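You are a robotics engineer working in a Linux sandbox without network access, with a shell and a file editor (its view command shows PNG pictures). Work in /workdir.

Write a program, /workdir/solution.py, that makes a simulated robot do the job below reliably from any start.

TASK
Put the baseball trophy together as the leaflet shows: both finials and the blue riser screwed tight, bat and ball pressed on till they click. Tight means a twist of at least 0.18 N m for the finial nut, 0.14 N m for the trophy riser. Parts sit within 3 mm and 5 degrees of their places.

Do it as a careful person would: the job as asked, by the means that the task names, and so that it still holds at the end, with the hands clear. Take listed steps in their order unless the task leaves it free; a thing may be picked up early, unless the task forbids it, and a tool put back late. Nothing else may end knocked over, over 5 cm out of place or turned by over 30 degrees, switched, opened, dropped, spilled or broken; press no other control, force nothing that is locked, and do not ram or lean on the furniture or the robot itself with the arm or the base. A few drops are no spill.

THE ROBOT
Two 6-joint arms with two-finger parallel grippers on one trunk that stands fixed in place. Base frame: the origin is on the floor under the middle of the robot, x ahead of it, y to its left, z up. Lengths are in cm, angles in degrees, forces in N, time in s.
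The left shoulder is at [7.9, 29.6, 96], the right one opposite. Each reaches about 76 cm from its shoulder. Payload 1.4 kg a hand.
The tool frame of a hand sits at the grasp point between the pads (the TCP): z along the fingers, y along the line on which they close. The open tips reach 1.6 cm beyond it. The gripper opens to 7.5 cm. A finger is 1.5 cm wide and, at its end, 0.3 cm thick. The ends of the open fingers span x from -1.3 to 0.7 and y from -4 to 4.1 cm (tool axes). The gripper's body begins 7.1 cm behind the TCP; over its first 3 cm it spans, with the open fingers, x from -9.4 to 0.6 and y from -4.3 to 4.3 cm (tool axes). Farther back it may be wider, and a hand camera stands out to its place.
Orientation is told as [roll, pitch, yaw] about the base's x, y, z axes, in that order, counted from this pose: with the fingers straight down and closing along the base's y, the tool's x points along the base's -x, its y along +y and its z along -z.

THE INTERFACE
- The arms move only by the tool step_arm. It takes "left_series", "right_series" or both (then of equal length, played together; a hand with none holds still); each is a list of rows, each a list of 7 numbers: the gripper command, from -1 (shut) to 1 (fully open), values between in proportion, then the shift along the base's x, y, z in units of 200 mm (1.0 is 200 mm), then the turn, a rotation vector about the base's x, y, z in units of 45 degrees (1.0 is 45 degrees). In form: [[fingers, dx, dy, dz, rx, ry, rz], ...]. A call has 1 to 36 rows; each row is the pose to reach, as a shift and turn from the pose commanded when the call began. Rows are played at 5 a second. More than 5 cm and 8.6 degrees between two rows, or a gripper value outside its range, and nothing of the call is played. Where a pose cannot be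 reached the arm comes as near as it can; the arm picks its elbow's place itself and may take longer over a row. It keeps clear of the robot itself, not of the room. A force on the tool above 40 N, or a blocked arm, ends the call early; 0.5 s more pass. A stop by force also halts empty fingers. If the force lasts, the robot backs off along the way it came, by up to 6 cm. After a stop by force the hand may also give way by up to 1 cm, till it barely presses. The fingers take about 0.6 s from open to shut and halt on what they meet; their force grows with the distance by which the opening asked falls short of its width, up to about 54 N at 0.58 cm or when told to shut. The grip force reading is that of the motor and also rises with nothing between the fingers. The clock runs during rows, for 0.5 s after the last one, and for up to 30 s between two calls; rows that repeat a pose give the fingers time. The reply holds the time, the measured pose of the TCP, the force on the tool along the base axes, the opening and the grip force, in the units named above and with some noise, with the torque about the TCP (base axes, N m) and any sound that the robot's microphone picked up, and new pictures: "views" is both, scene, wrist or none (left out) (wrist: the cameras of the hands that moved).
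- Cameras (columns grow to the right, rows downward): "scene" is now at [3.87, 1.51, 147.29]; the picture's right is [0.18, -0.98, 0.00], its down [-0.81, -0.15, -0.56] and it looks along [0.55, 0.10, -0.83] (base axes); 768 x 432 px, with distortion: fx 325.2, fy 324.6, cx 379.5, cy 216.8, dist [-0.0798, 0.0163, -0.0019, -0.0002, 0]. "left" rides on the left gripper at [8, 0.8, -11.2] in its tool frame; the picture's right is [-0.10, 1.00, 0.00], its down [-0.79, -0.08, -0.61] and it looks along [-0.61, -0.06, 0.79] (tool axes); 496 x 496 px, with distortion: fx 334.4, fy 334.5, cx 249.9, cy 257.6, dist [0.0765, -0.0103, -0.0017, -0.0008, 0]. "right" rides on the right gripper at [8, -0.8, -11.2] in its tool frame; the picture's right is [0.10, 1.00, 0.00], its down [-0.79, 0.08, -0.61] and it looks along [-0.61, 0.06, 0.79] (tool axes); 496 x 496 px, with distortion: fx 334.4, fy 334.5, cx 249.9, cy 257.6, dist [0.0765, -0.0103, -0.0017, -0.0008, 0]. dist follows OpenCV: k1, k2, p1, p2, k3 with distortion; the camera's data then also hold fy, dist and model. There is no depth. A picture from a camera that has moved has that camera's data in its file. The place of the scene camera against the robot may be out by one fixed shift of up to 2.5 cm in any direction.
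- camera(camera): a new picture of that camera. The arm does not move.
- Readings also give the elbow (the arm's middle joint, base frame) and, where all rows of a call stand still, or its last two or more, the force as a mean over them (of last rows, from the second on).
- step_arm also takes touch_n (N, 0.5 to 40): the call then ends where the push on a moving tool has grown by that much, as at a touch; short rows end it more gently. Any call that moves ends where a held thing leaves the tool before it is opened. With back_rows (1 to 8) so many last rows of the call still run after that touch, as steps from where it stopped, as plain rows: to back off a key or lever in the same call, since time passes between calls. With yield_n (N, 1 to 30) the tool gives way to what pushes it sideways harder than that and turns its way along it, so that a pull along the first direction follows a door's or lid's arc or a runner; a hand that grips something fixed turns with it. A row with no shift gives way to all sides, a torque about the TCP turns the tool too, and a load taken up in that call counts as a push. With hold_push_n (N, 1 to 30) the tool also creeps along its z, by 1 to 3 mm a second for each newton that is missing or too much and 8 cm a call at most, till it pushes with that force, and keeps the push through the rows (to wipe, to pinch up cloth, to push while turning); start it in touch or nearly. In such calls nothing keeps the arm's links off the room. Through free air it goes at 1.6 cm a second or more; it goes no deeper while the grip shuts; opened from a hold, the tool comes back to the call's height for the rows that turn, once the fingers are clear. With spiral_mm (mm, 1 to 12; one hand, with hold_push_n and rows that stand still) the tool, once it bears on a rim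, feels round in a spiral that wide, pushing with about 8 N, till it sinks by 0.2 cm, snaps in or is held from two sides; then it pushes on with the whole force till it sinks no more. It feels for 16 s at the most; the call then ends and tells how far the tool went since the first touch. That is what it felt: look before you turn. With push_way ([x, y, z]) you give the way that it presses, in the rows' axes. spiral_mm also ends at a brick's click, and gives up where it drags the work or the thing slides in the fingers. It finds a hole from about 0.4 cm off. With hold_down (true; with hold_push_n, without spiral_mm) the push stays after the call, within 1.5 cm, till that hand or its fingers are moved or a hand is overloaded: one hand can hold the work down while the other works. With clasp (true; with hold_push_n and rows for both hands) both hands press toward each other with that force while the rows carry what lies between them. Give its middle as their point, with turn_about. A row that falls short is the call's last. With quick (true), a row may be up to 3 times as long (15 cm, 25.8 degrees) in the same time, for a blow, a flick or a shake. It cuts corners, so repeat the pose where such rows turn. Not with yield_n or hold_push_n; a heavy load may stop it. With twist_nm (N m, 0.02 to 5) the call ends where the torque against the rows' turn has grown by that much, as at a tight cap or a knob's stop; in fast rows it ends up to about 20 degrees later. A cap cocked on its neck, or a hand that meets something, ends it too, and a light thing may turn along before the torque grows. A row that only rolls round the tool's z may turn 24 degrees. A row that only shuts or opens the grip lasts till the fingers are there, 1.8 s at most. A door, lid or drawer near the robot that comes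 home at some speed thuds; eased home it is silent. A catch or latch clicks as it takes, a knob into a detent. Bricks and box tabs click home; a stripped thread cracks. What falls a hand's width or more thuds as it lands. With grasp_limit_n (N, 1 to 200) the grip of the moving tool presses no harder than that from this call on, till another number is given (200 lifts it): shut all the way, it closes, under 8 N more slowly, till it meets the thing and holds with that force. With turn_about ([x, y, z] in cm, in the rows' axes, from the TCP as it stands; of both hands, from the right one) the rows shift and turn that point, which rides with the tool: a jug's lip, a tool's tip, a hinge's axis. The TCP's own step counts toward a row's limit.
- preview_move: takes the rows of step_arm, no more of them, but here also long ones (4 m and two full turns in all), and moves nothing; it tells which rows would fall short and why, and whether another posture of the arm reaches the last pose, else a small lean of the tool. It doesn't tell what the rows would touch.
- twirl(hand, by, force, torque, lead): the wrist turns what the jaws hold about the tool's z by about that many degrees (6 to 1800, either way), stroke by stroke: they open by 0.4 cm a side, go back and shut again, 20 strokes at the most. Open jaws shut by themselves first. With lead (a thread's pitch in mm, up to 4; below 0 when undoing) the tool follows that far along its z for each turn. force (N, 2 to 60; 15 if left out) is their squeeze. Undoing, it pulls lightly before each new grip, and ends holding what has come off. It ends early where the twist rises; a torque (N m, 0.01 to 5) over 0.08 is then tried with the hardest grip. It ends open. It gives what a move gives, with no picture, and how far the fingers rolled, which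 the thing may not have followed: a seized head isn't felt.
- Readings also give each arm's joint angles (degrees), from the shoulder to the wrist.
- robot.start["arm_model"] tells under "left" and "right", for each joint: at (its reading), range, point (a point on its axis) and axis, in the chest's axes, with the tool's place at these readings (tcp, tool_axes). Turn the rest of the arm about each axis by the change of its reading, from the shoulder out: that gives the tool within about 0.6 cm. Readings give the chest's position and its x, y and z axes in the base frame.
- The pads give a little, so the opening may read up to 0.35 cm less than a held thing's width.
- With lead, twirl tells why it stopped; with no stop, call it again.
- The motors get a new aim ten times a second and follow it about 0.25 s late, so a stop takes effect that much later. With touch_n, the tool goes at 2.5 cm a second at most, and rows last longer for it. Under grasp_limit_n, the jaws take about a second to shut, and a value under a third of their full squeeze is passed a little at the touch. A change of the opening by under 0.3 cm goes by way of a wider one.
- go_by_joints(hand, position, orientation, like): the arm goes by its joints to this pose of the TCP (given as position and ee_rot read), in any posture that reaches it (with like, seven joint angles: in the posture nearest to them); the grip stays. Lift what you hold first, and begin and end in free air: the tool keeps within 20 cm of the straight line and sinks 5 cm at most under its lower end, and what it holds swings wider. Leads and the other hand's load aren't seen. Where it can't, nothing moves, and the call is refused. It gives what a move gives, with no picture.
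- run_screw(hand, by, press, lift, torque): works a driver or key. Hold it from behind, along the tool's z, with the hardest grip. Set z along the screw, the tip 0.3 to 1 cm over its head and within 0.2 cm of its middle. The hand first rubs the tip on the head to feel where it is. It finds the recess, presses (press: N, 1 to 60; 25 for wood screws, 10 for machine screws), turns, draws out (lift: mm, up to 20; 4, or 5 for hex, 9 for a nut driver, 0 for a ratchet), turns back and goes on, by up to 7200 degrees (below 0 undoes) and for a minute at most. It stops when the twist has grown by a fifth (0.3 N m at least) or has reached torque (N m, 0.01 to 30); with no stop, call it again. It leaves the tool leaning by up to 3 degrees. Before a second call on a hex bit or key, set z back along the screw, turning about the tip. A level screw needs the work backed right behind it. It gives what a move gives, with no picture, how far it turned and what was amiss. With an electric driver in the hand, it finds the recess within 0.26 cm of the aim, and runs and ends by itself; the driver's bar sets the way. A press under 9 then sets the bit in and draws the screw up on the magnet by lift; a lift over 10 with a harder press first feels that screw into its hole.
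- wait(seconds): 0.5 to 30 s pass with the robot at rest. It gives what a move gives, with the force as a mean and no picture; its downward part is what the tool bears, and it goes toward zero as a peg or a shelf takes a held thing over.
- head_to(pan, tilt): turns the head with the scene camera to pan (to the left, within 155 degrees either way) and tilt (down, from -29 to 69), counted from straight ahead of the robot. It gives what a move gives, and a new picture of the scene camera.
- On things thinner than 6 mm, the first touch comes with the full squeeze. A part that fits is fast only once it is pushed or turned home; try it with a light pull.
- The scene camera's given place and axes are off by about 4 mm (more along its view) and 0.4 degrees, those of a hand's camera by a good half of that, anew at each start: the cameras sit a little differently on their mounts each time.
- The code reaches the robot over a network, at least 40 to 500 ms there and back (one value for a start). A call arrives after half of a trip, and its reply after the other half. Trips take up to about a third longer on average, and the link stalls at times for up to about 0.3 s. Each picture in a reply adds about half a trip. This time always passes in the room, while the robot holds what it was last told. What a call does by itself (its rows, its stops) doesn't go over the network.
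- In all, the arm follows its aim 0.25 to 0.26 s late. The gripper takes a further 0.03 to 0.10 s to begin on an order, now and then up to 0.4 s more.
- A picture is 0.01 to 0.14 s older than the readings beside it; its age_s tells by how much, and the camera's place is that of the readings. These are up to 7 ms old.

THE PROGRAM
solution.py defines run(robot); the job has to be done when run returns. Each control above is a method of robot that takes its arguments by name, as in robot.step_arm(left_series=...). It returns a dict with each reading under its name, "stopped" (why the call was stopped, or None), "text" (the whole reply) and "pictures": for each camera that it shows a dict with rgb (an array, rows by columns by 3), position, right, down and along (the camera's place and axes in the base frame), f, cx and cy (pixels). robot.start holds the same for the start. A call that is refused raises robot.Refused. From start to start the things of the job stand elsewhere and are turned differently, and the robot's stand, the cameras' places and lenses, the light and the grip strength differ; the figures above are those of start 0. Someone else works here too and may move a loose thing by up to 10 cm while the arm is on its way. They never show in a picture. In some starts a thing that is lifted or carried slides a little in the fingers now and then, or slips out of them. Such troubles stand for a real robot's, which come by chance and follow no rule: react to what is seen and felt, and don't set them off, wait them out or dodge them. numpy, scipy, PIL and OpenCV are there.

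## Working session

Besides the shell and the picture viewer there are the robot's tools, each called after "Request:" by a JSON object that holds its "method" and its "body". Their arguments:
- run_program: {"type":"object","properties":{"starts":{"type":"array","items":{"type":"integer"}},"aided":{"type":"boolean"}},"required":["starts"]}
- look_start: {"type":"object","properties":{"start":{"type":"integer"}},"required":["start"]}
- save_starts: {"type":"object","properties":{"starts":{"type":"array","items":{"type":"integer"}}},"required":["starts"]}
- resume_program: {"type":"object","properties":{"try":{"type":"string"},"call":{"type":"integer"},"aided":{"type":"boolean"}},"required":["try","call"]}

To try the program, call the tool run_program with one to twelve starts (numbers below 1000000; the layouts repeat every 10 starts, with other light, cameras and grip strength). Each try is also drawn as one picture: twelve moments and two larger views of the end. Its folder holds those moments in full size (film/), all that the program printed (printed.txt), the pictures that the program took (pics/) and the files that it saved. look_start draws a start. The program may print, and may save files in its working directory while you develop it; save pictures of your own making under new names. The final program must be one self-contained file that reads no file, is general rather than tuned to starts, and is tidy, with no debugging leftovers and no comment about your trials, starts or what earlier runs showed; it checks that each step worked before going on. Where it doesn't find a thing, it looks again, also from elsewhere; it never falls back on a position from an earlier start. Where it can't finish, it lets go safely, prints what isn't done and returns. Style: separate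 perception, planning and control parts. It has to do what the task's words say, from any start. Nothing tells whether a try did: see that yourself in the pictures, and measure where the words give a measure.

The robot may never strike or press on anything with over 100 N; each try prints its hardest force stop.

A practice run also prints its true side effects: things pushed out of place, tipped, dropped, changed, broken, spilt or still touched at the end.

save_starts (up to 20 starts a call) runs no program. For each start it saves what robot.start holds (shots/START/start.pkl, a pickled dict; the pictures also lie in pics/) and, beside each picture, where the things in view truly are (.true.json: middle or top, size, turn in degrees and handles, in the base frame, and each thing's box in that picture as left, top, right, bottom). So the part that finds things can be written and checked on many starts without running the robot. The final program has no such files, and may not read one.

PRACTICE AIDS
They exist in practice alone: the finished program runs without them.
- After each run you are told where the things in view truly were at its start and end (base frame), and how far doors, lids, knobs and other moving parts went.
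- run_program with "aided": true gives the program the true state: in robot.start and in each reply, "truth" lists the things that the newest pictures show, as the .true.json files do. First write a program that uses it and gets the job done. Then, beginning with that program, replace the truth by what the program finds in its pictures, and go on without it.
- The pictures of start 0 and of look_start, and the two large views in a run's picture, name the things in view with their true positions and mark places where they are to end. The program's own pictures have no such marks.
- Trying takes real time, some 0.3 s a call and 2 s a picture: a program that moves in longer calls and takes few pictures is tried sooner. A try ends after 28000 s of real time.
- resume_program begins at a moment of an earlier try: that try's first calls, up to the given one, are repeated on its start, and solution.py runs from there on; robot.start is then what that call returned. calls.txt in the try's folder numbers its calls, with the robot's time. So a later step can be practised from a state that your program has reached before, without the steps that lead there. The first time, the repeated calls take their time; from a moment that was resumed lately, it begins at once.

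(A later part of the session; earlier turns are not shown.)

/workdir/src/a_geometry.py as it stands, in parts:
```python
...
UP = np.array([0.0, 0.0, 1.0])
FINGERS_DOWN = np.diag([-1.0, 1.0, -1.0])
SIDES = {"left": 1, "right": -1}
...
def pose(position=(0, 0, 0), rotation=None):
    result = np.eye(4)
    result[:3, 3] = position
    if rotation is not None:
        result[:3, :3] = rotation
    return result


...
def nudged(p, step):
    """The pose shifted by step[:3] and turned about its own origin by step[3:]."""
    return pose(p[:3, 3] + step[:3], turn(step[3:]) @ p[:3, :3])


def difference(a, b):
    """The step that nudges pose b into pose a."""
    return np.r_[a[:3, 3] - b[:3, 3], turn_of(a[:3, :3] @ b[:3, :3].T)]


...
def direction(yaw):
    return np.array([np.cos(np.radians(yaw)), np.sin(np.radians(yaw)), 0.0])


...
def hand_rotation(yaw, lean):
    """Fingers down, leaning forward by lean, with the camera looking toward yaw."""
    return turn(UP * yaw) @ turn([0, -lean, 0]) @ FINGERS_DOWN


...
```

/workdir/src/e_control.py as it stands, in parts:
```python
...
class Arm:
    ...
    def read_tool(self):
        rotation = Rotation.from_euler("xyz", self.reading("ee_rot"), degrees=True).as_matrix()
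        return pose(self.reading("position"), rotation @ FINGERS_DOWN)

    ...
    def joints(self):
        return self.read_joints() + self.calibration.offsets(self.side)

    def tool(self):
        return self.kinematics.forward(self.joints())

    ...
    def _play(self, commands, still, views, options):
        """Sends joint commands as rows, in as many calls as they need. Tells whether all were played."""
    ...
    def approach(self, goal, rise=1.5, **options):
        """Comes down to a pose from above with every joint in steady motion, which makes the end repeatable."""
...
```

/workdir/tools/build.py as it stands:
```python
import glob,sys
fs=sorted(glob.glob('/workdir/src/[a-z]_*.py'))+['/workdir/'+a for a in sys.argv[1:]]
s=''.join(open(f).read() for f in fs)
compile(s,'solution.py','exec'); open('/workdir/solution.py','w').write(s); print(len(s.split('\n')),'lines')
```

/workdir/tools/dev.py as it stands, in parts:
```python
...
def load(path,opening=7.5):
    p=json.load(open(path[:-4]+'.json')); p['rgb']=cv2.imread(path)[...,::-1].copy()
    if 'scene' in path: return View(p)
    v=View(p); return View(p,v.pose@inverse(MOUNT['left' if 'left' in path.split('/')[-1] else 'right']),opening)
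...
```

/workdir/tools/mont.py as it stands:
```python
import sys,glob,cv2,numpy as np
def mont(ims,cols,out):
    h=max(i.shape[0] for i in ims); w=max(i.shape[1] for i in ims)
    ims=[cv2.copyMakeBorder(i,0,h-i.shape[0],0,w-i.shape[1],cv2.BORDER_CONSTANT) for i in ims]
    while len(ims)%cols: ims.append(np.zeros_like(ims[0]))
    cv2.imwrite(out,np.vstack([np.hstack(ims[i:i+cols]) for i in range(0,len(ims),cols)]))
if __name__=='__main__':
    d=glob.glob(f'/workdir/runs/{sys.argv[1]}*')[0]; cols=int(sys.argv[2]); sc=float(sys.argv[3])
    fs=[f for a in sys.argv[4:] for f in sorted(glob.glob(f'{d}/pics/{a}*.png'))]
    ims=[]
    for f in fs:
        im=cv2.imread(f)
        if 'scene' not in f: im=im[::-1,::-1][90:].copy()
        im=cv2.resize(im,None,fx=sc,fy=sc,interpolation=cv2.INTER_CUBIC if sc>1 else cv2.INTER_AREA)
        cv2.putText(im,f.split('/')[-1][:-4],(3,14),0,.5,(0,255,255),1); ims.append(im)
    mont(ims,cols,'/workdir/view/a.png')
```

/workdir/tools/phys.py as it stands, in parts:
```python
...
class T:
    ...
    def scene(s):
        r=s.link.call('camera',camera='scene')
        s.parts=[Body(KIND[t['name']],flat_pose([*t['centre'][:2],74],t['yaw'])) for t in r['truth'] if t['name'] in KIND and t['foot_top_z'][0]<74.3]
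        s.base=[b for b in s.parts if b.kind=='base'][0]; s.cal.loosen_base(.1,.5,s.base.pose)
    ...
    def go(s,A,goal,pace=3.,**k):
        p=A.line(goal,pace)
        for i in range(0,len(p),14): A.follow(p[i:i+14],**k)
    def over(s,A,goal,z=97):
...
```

View /workdir/view/a.png

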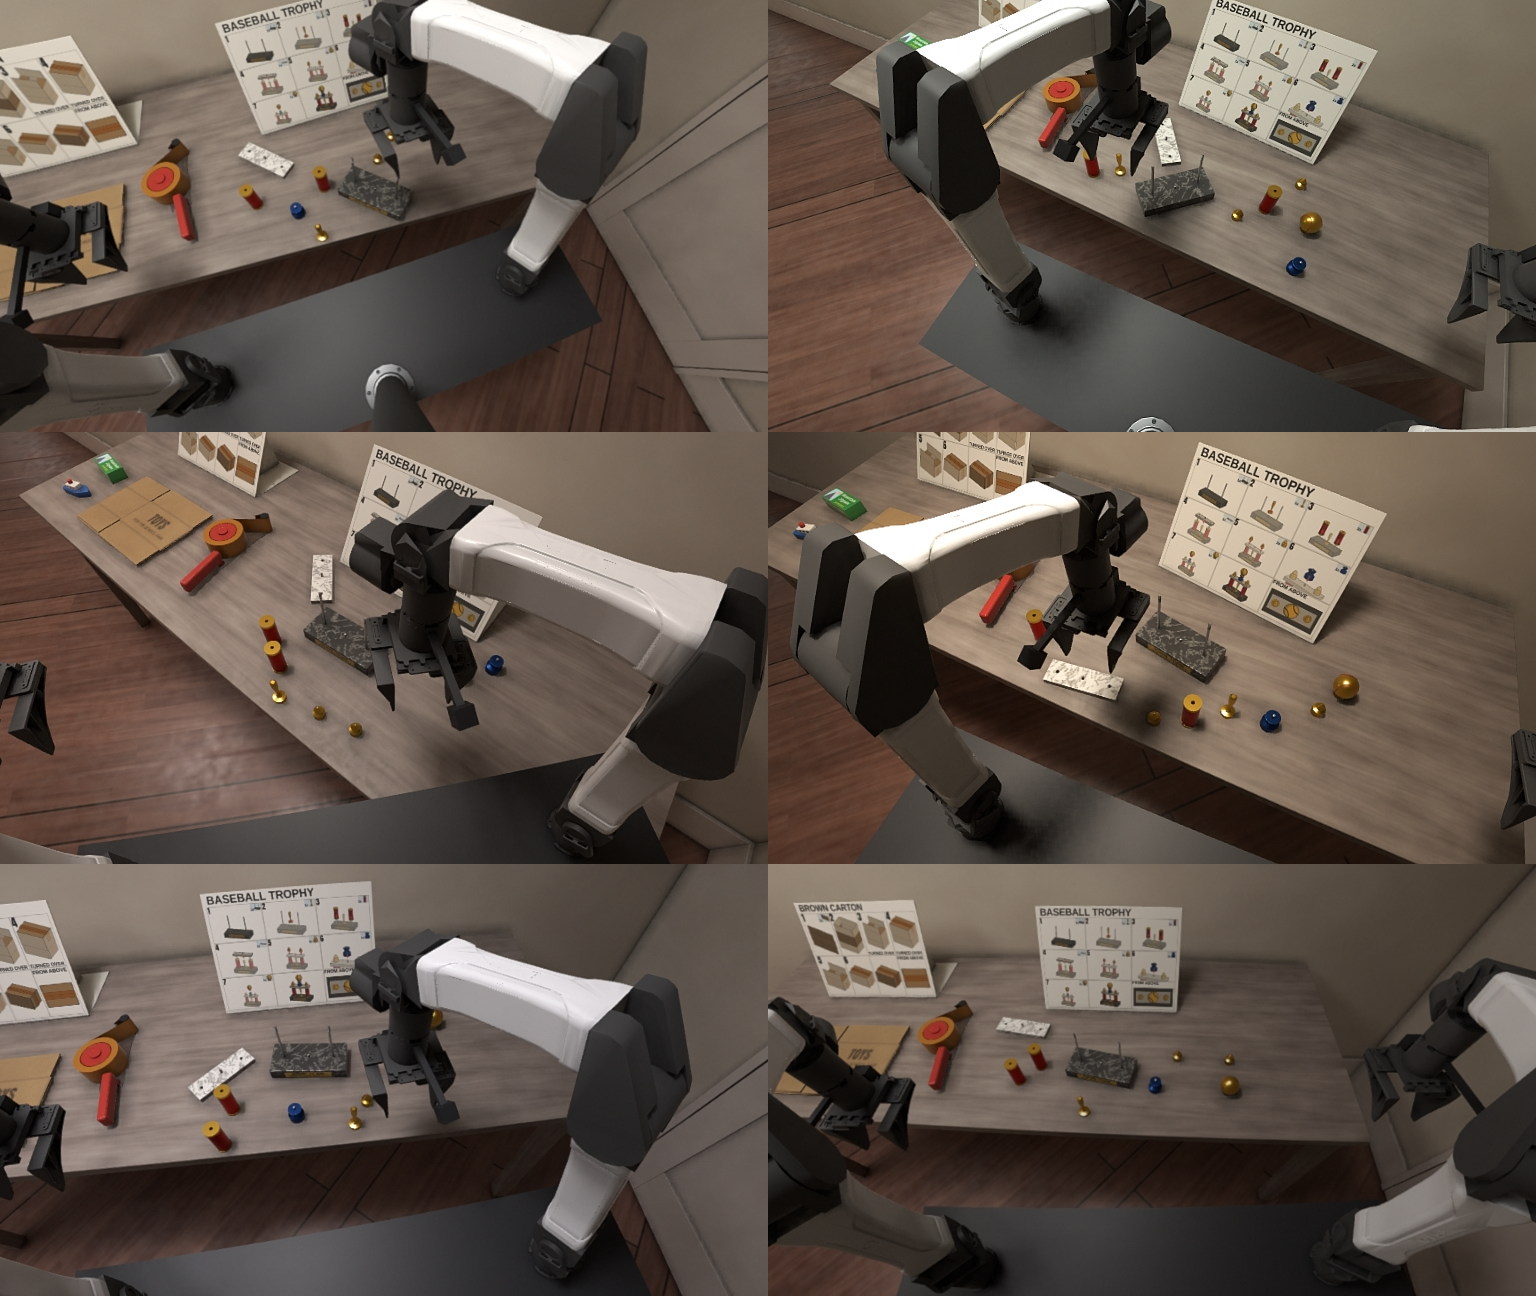

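```bash
cd /workdir; cat runs/014_start5/printed.txt | cut -c1-230 | head -70; cat runs/014_start5/calls.txt | sed -n '200,250p' | cut -c1-160
```

```text
     >> taken
11 sight 0.82 d [-0.44 -0.43  0.45 -2.96 -0.51  2.14] odd 1.3 sd [0.04 0.04 0.03 0.12 0.12 0.14]
15 sight 0.83 d [-0.05  0.09 -0.07  0.01 -0.27 -0.1 ] odd 0.7 sd [0.03 0.03 0.03 0.1  0.11 0.11]
19 sight 0.81 d [ 0.16 -0.01  0.    0.2   0.07  0.34] odd 1.9 sd [0.03 0.03 0.03 0.11 0.09 0.1 ]
23 part slab [  0.11 320.  ] [63.96 18.74 74.1 ] moved [ 3.66 -0.26  0.1 ]
25 part slab [  0.87 427.  ] [61.66 18.28 74.09] moved [-2.3  -0.46 -0.01]
      settle [-0.92  0.56 -0.12  0.87  1.29  0.56] [-0.18 -1.45  2.82  0.06  0.7   0.11]
      settle [ 0.85 -0.31  0.4  -0.9  -1.42 -0.52] [-0.07  0.76 -2.03 -0.27 -0.79 -0.28]
      settle [ 0.08 -0.2   0.14 -0.03 -0.05  0.12] [ 0.19  0.21 -0.74  0.45  0.11  0.3 ]
   at [ 0.08 -0.2   0.14 -0.03 -0.05  0.12]
29 grip 0.45 52.8 hand moved [ 0.11 -0.19  0.15 -0.02 -0.27  0.16]
34 sight 0.75 d [-0.18 -0.16 -0.13  0.25  0.09 -0.49] odd 7.1 sd [0.02 0.02 0.02 0.1  0.1  0.11] held [  0.78 429.  ] [ 1.39 -0.06  3.08] [-0.41 -0.   -0.91]
    off [-0.29  0.71  4.67] tilt [ 0.03 -0.75]
34 hover model [-0.2   0.76  4.74] F [6.1, -7.8, -1.3] M [0.1, 0.05, -0.03] w 0.45 | true (array([-0.3,  0.6]), 4.3, 1, 44.0) ([37.2, -7.6, 81.0], -136.0, 0)
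      appr [ 0.11  0.08  0.74 -0.8  -0.66  0.23] [-0.15 -1.18  0.52 -0.38  0.03  0.08]
36 sight 0.75 d [ 0.08  0.11  0.   -0.12  0.09 -0.03] odd 1.0 sd [0.02 0.02 0.02 0.1  0.09 0.12] held [  0.77 426.  ] [ 1.38 -0.02  3.1 ] [-0.41 -0.   -0.91]
    off [0.35 0.2  3.99] tilt [-0.69  1.09]
36 hover model [0.3  0.14 3.98] F [1.6, -1.3, -0.7] M [0.03, 0.08, -0.08] w 0.45 | true (array([0.3, 0.2]), 3.7, 1, 44.0) ([37.2, -7.6, 81.0], -136.0, 0)
      appr [-0.   -0.09  0.32 -0.26 -0.42 -0.12] [ 0.13 -0.37 -0.   -0.1   0.14 -0.06]
38 sight 0.75 d [ 0.07  0.07  0.   -0.11  0.11 -0.06] odd 0.6 sd [0.02 0.02 0.02 0.1  0.1  0.11] held [  0.81 428.  ] [ 1.39 -0.02  3.07] [-0.41 -0.   -0.91]
    off [ 0.   -0.08  3.33] tilt [-0.32  0.29]
38 hover model [-0.04 -0.13  3.33] F [0.3, 0.1, -0.5] M [0.06, 0.11, -0.1] w 0.45 | true (array([ 0. , -0.1]), 3.1, 0, 44.0) ([37.2, -7.6, 81.0], -136.0, 0)
      appr [-0.05  0.04 -0.   -0.06  0.03  0.21] [ 0.01 -0.19  0.33 -0.16  0.04  0.23]
40 sight 0.78 d [ 0.04  0.08  0.01 -0.04  0.09  0.04] odd 0.6 sd [0.02 0.02 0.02 0.1  0.09 0.11] held [  0.81 426.  ] [ 1.37 -0.03  3.09] [-0.41 -0.   -0.91]
    off [-0.05  0.03  2.99] tilt [0.09 0.06]
40 hover model [-0.08 -0.02  2.98] F [0.9, 0.1, -0.6] M [0.03, 0.08, -0.06] w 0.45 | true (array([0., 0.]), 2.8, 0, 44.0) ([37.2, -7.6, 81.0], -136.0, 0)
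      appr [-0.08  0.14 -0.26  0.3   0.27 -0.16] [-0.05  0.06  0.39 -0.05 -0.1  -0.19]
42 sight 0.78 d [ 0.03  0.07  0.04 -0.02  0.09  0.04] odd 0.6 sd [0.02 0.02 0.02 0.1  0.1  0.1 ] held [  0.8 428. ] [ 1.37 -0.02  3.1 ] [-0.41 -0.   -0.91]
42 last model [-0.11  0.11  2.72] F [-1.0, 3.2, -3.2] M [0.05, 0.06, -0.08] w 0.45 | true (array([-0.11,  0.1 ]), 2.5, 1, 44.0) ([37.2, -7.6, 81.0], -136.0, 0)
     >> the left tool went since the first touch: [-0.03, -0.02, -0.02]
43 spiral model [-0.02 -0.22  0.13] F [5.1, -1.6, 7.2] M [-0.09, 0.34, -0.07] w 0.46 | true (array([-0.01, -0.1 ]), 0.0, 0, 44.0) ([37.2, -7.6, 81.0], -136.0, 0)
46 sight 0.67 d [ 0.02  0.07 -0.26  0.11  0.28 -0.13] odd 6.4 sd [0.02 0.02 0.01 0.14 0.12 0.11]
RELEASED {'name': 'marble slab', 'centre': [37.2, -7.7, 86.5], 'size': [16.0, 5.2, 2.6], 'yaw': 44.0, 'tilt': 0, 'foot_top_z': [85.2, 87.8]} [37.94 -8.25 85.2 ]
200 273.1 s step_arm
201 274.2 s step_arm
202 278.1 s step_arm
203 280.1 s step_arm
204 281.1 s step_arm
205 281.1 s camera
206 282.2 s step_arm
207 285.8 s step_arm
208 288.2 s step_arm
209 289.2 s step_arm
210 290.1 s step_arm
211 291.4 s step_arm
212 293.6 s step_arm
213 294.6 s step_arm
214 295.4 s step_arm
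215 296.7 s step_arm
216 300.3 s step_arm
217 301.2 s step_arm
218 302.0 s step_arm
219 303.9 s step_arm
220 307.5 s step_arm
221 309.7 s step_arm
222 310.5 s step_arm
223 313.2 s step_arm
224 314.0 s step_arm
225 316.6 s step_arm
226 319.1 s step_arm
227 321.2 s step_arm
228 322.9 s step_arm
229 324.2 s step_arm
230 326.4 s step_arm
231 329.1 s step_arm
232 330.2 s step_arm
233 331.0 s step_arm
234 333.7 s step_arm
235 334.5 s step_arm
236 337.1 s step_arm
237 337.9 s step_arm
238 340.7 s step_arm
239 341.5 s step_arm
240 344.3 s step_arm
241 345.1 s step_arm
242 364.7 s step_arm
243 365.7 s step_arm
244 367.7 s step_arm
245 368.5 s step_arm
246 370.1 s step_arm
247 373.9 s step_arm
248 376.5 s step_arm
249 377.5 s step_arm
```

```bash
cd /workdir; cat runs/015_start5/printed.txt | cut -c1-260 | head -70; ls runs/015_start5
```

```text
     >> taken
7 sight 0.87 d [-0.03  0.03  0.09 -2.09 -2.33  0.28] odd 1.6 sd [0.04 0.03 0.04 0.11 0.12 0.09]
11 sight 0.72 d [ 0.17  0.05 -0.07  0.12  0.04 -0.41] odd 1.9 sd [0.02 0.03 0.03 0.11 0.1  0.09]
16 sight 0.77 d [-0.15 -0.01 -0.28  0.35 -0.53  0.5 ] odd 5.4 sd [0.03 0.03 0.03 0.1  0.11 0.1 ]
offsets [ 0.06  0.01  0.13 -0.86  2.89 -0.45] [ 0.1  -0.08 -0.02  0.02 -0.01  0.03]
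20 part finial [ 0.58 87.  ] [ 45.25 -18.96  73.97] moved [ 0.45 -0.66 -0.03]
22 part finial [  0.58 104.  ] [ 45.25 -18.96  73.77] moved [-0.   -0.   -0.21]
      settle [ 0.03 -0.03  0.09  0.03 -0.09 -0.08] [-0.06 -0.15  0.05  0.01 -0.    0.02]
   at [ 0.03 -0.03  0.09  0.03 -0.09 -0.08]
24 grip 2.5 31.5 hand moved [ 0.04  0.02  0.07 -0.33 -0.31  0.02]
29 sight 0.81 d [ 0.01  0.14  0.06  0.29 -0.4  -0.09] odd 3.7 sd [0.03 0.02 0.05 0.11 0.12 0.09] held [ 0.71 82.  ] [-0.06  0.03  1.94] [ 0.02  0.   -1.  ]
    off [-0.02  0.1   4.19] tilt [-1.51 -0.16]
29 hover model [-0.   -0.02  4.14] F [0.6, 1.6, 3.1] M [-0.01, 0.06, -0.01] w 2.5 | true (array([0.07, 0.03]), 4.2, 0, 76.0) ([37.2, -7.6, 81.0], -136.0, 0)
      appr [ 0.13 -0.11 -0.19  0.39 -0.36 -0.61] [-0.4  -0.28  0.75 -0.99 -0.15  0.21]
31 sight 0.69 d [ 0.16 -0.14  0.05  0.31 -0.35 -0.32] odd 6.3 sd [0.02 0.02 0.04 0.1  0.11 0.09] held [ 0.69 94.  ] [-0.05  0.1   1.89] [ 0.02 -0.01 -1.  ]
    off [ 0.29 -0.28  1.75] tilt [-0.37 -0.86]
31 hover model [ 0.13 -0.21  1.67] F [0.6, -0.8, 2.0] M [0.02, 0.05, 0.09] w 2.5 | true (array([ 0.37, -0.37]), 1.6, 1, 75.0) ([37.2, -7.6, 81.0], -136.0, 0)
      appr [ 0.07 -0.04 -0.09  0.03 -0.05  0.12] [-0.1   0.08  0.1  -0.23  0.01 -0.22]
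33 sight 0.71 d [ 0.11 -0.07  0.07  0.   -0.18 -0.29] odd 3.0 sd [0.02 0.02 0.04 0.1  0.11 0.09] held [ 0.69 96.  ] [-0.07  0.09  1.86] [ 0.02 -0.01 -1.  ]
    off [ 0.05 -0.03  1.61] tilt [0.15 0.14]
33 hover model [-0.05  0.02  1.54] F [0.6, -0.7, 2.0] M [0.04, 0.05, 0.09] w 2.5 | true (array([ 0.17, -0.07]), 1.5, 2, 75.0) ([37.2, -7.6, 81.0], -136.0, 0)
      appr [ 0.02  0.02  0.07 -0.11  0.05 -0.  ] [ 0.03  0.12 -0.32  0.3   0.07  0.04]
35 sight 0.71 d [ 0.09 -0.07  0.05 -0.06 -0.1  -0.22] odd 2.0 sd [0.02 0.02 0.04 0.1  0.11 0.09] held [ 0.67 84.  ] [-0.09  0.05  1.83] [ 0.02 -0.   -1.  ]
35 last model [-0.06  0.04  1.72] F [0.2, -0.6, 1.6] M [0.01, 0.08, 0.07] w 2.5 | true (array([ 0.16, -0.06]), 1.6, 2, 75.0) ([37.2, -7.6, 81.0], -136.0, 0)
     >> the right tool went since the first touch: [-0.09, 0.11, -0.73]
     >> stopped in row 3 (right hand): it sank and bears again, or is held from two sides; the commanded pose is now the measured one
36 spiral model [-0.18  0.13  0.78] F [-0.5, 0.1, 1.5] M [-0.09, 0.0, 0.03] w 2.5 | true (array([-0.04,  0.04]), 0.7, 0, 75.0) ([37.2, -7.6, 81.0], -136.0, 0)
     >> fingers rolled: 113.0
     >> strokes: 5
     >> stopped: the arm has no room for the strokes
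38 twirl model [-0.22  0.48 -0.19] F [3.8, 1.2, 0.7] M [0.0, 0.03, 0.02] w 2.62 | true (array([-0.04,  0.04]), 0.7, 0, -33.0) ([37.2, -7.6, 81.0], -136.0, 0)
[32.9, -11.08, 88.46] [-4.6, 1.9, -78.6] [26.2, 16.5, 0.0, 108.3, 59.2, 87.0, 104.5]
     >> fingers rolled: 2.0
     >> strokes: 2
40 twirl model [-0.09  0.26  0.37] F [-0.1, -0.4, 1.0] M [-0.04, 0.02, -0.01] w 7.49 | true (array([-0.04,  0.04]), 0.7, 0, -34.0) ([37.2, -7.6, 81.0], -136.0, 0)
[32.98, -11.32, 88.98] [-3.2, 1.5, -90.8] [26.4, 12.6, 0.0, 111.8, 57.7, 87.3, 117.1]
     >> fingers rolled: 3.0
     >> strokes: 3
     >> stopped: the arm has no room for the strokes
42 twirl model [-0.14  0.45 -0.19] F [2.5, 1.2, 1.3] M [-0.02, -0.07, 0.06] w 2.64 | true (array([-0.04,  0.04]), 0.7, 0, -37.0) ([37.2, -7.6, 81.0], -136.0, 0)
[33.0, -11.15, 88.44] [-4.8, 2.2, -91.5] [26.0, 14.2, 0.0, 111.4, 57.7, 85.8, 117.3]
calls.txt
film
film.png
pics
printed.txt
solution.py
```

```bash
cd /workdir; python3 - <<'E'
import sys,glob; sys.path.insert(0,'tools')
from mont import mont
import cv2,pickle
fs=sorted(glob.glob('runs/0*/pics/*scene.png'))
fs=[f for f in fs if '000_' not in f]
print(fs)
ims=[cv2.imread(f) for f in fs[:8]]
mont(ims,2,'view/a.png')
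for s in range(20):
    d=pickle.load(open(f'shots/{s}/start.pkl','rb')); print(s,d['left_position'],d['right_position'],d['head pan, tilt'])
E
```

```text
['runs/003_start9/pics/012_scene.png', 'runs/008_start7/pics/008_scene.png', 'runs/008_start7/pics/020_scene.png', 'runs/010_start5/pics/010_scene.png', 'runs/011_start5/pics/010_scene.png', 'runs/012_start5/pics/010_scene.png', 'runs/014_start5/pics/242_scene.png', 'runs/015_start5/pics/294_scene.png']
0 [32.25, 23.35, 96.55] [28.35, -43.58, 100.52] [10.1, 55.8]
1 [29.11, 41.81, 96.87] [29.18, -16.06, 100.33] [-19.2, 65.9]
2 [31.79, 23.76, 101.18] [29.9, -39.36, 96.52] [24.0, 60.5]
3 [28.24, 43.4, 96.64] [23.98, -48.69, 96.31] [4.7, 51.9]
4 [26.34, 46.24, 98.93] [25.52, -9.81, 100.23] [-10.2, 56.9]
5 [26.59, 6.85, 96.74] [34.82, -30.11, 96.61] [-12.3, 61.3]
6 [31.69, 23.81, 96.51] [29.29, -40.7, 96.24] [22.4, 56.3]
7 [26.7, 45.82, 96.14] [30.73, -12.42, 96.55] [-10.6, 55.8]
8 [24.23, 48.49, 96.37] [27.8, -43.94, 98.62] [-0.7, 56.2]
9 [25.56, 47.03, 101.25] [27.11, -45.29, 96.3] [2.6, 54.0]
10 [33.4, 21.64, 99.46] [28.01, -43.36, 96.14] [0.9, 55.6]
11 [29.26, 41.93, 96.8] [35.24, -22.54, 96.74] [0.0, 59.5]
12 [27.9, 28.16, 96.58] [30.01, -39.57, 99.3] [10.6, 58.9]
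13 [28.12, 43.5, 96.5] [23.94, -48.67, 96.36] [-7.4, 60.4]
14 [29.78, 15.0, 98.7] [24.87, -10.88, 101.76] [-15.0, 58.1]
15 [29.27, 40.88, 96.66] [30.15, -25.51, 100.16] [-19.0, 67.5]
16 [31.55, 24.04, 98.93] [29.32, -40.73, 96.26] [9.1, 57.6]
17 [26.66, 45.76, 101.91] [30.26, -13.54, 96.54] [0.9, 55.8]
18 [24.39, 48.62, 96.35] [31.09, -11.69, 96.62] [8.1, 54.6]
19 [25.59, 47.35, 96.28] [26.35, -7.0, 96.54] [-0.7, 58.2]
```

View /workdir/view/a.png

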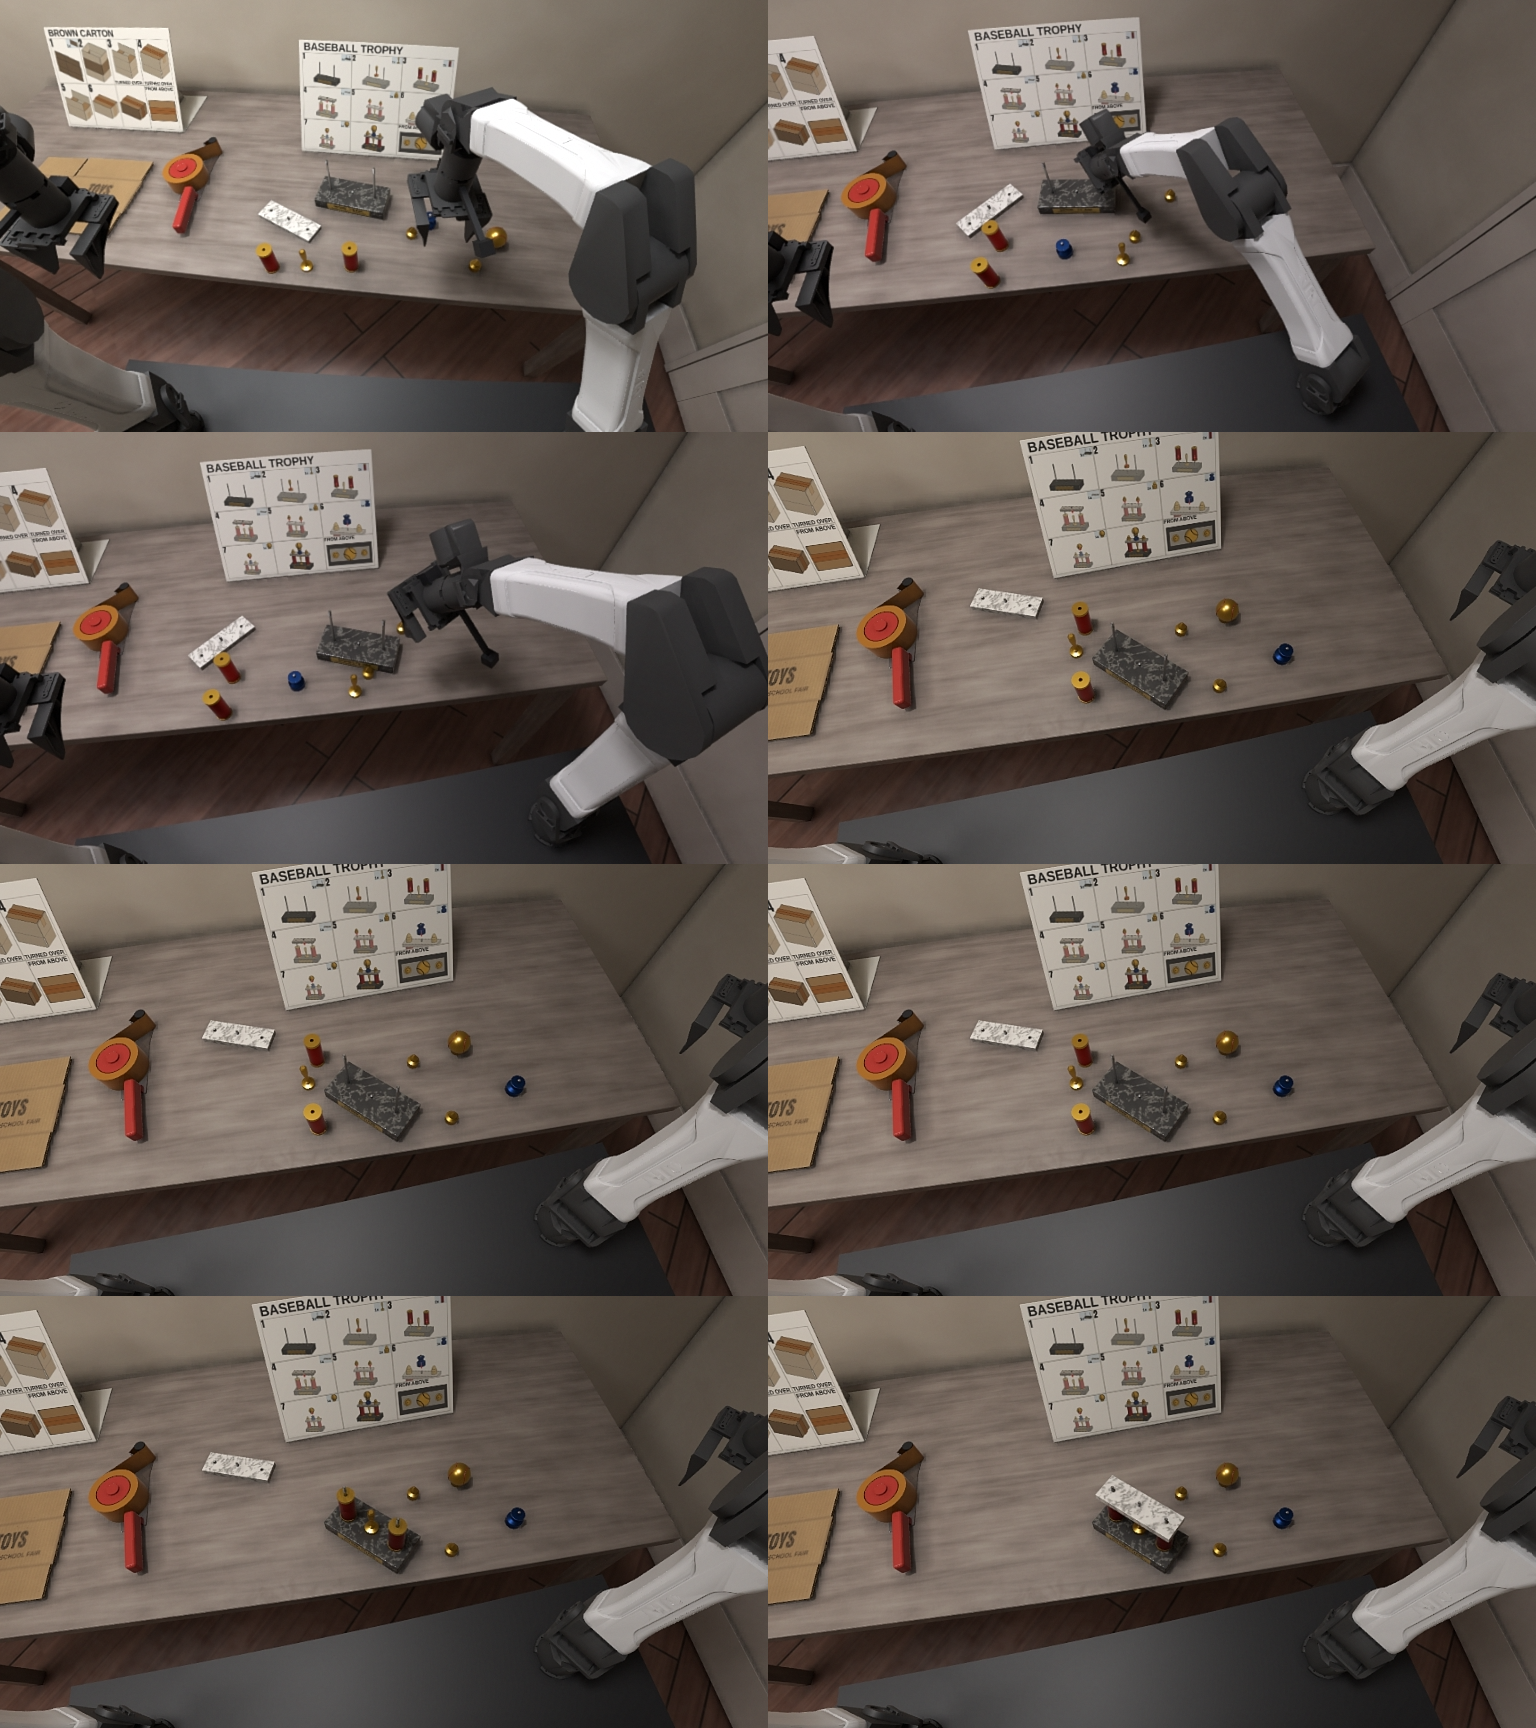

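```bash
cd /workdir; sed -i '/print(.      settle/d' src/e_control.py
cat > tools/t9.py <<'E'

def run(robot):
    s=T(robot); log=[]; C={k:pose(robot.start[k+'_position'],FINGERS_DOWN) for k in SIDES}
    call=s.link.call; tag=['']
    def spy(c,**a):
        r=call(c,**a)
        for k in SIDES:
            if c=='step_arm' and k+'_series' in a:
                w=np.array(a[k+'_series'][-1]); C[k]=nudged(C[k],np.r_[w[1:4]*20,w[4:]*45])
                log.append((k,tag[0],C[k].copy(),s.arms[k].read_tool(),r['stopped'] or ('out of reach' in r['text']),r[k+'_joint angles']))
        return r
    s.link.call=spy
    for A in s.arms.values():
        g=SIDES[A.side]; s.over(A,pose([22,52*g,99],hand_rotation(50*g,10)),99)
    for pan in (25,-20,0): s.link.call('head_to',pan=pan,tilt=55)
    A=s.arms['right' if int(robot.start['left_position'][0]*100)%2 else 'left']; g=SIDES[A.side]
    rng=np.random.default_rng(2)
    for r,z,lean in ((30,96,0),(41,91,0),(45,93,15),(52,92,30),(59,92,48)):
        yaw=10 if g>0 else -12
        P=pose(A.kinematics.root*[1,1,0]+direction(yaw)*r+UP*z,hand_rotation(yaw,lean))
        tag[0]='go'; s.go(A,P); c=A.joints()+A.lead
        d=np.array([1,-1,1,1,-1,1.]); c0=c.copy()
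        for k,a in enumerate((4,5,-3,-4,2.5)):
            n=c0+d*a*[.6,.8,1,1,1,1]; tag[0]=f'{r} {a}'
            A._play([c+(n-c)*f for f in ((0,.5,.8,1) if k!=1 and k!=3 else (0,1))],1,'none',{}); c=n
        A.lead=A.way=d; A.lead=d*A.play
    tag[0]='appr'
    P=pose(A.kinematics.root*[1,1,0]+direction(yaw)*56+UP*88,hand_rotation(yaw,30))
    for k in range(4):
        A.approach(P); print(difference(A.tool(),P),A.joints()-A.kinematics.joints(P),A.way)
    pickle.dump(log,open('log.pkl','wb'))
E
python3 tools/build.py tools/phys.py tools/t9.py
```

```text
966 lines
```

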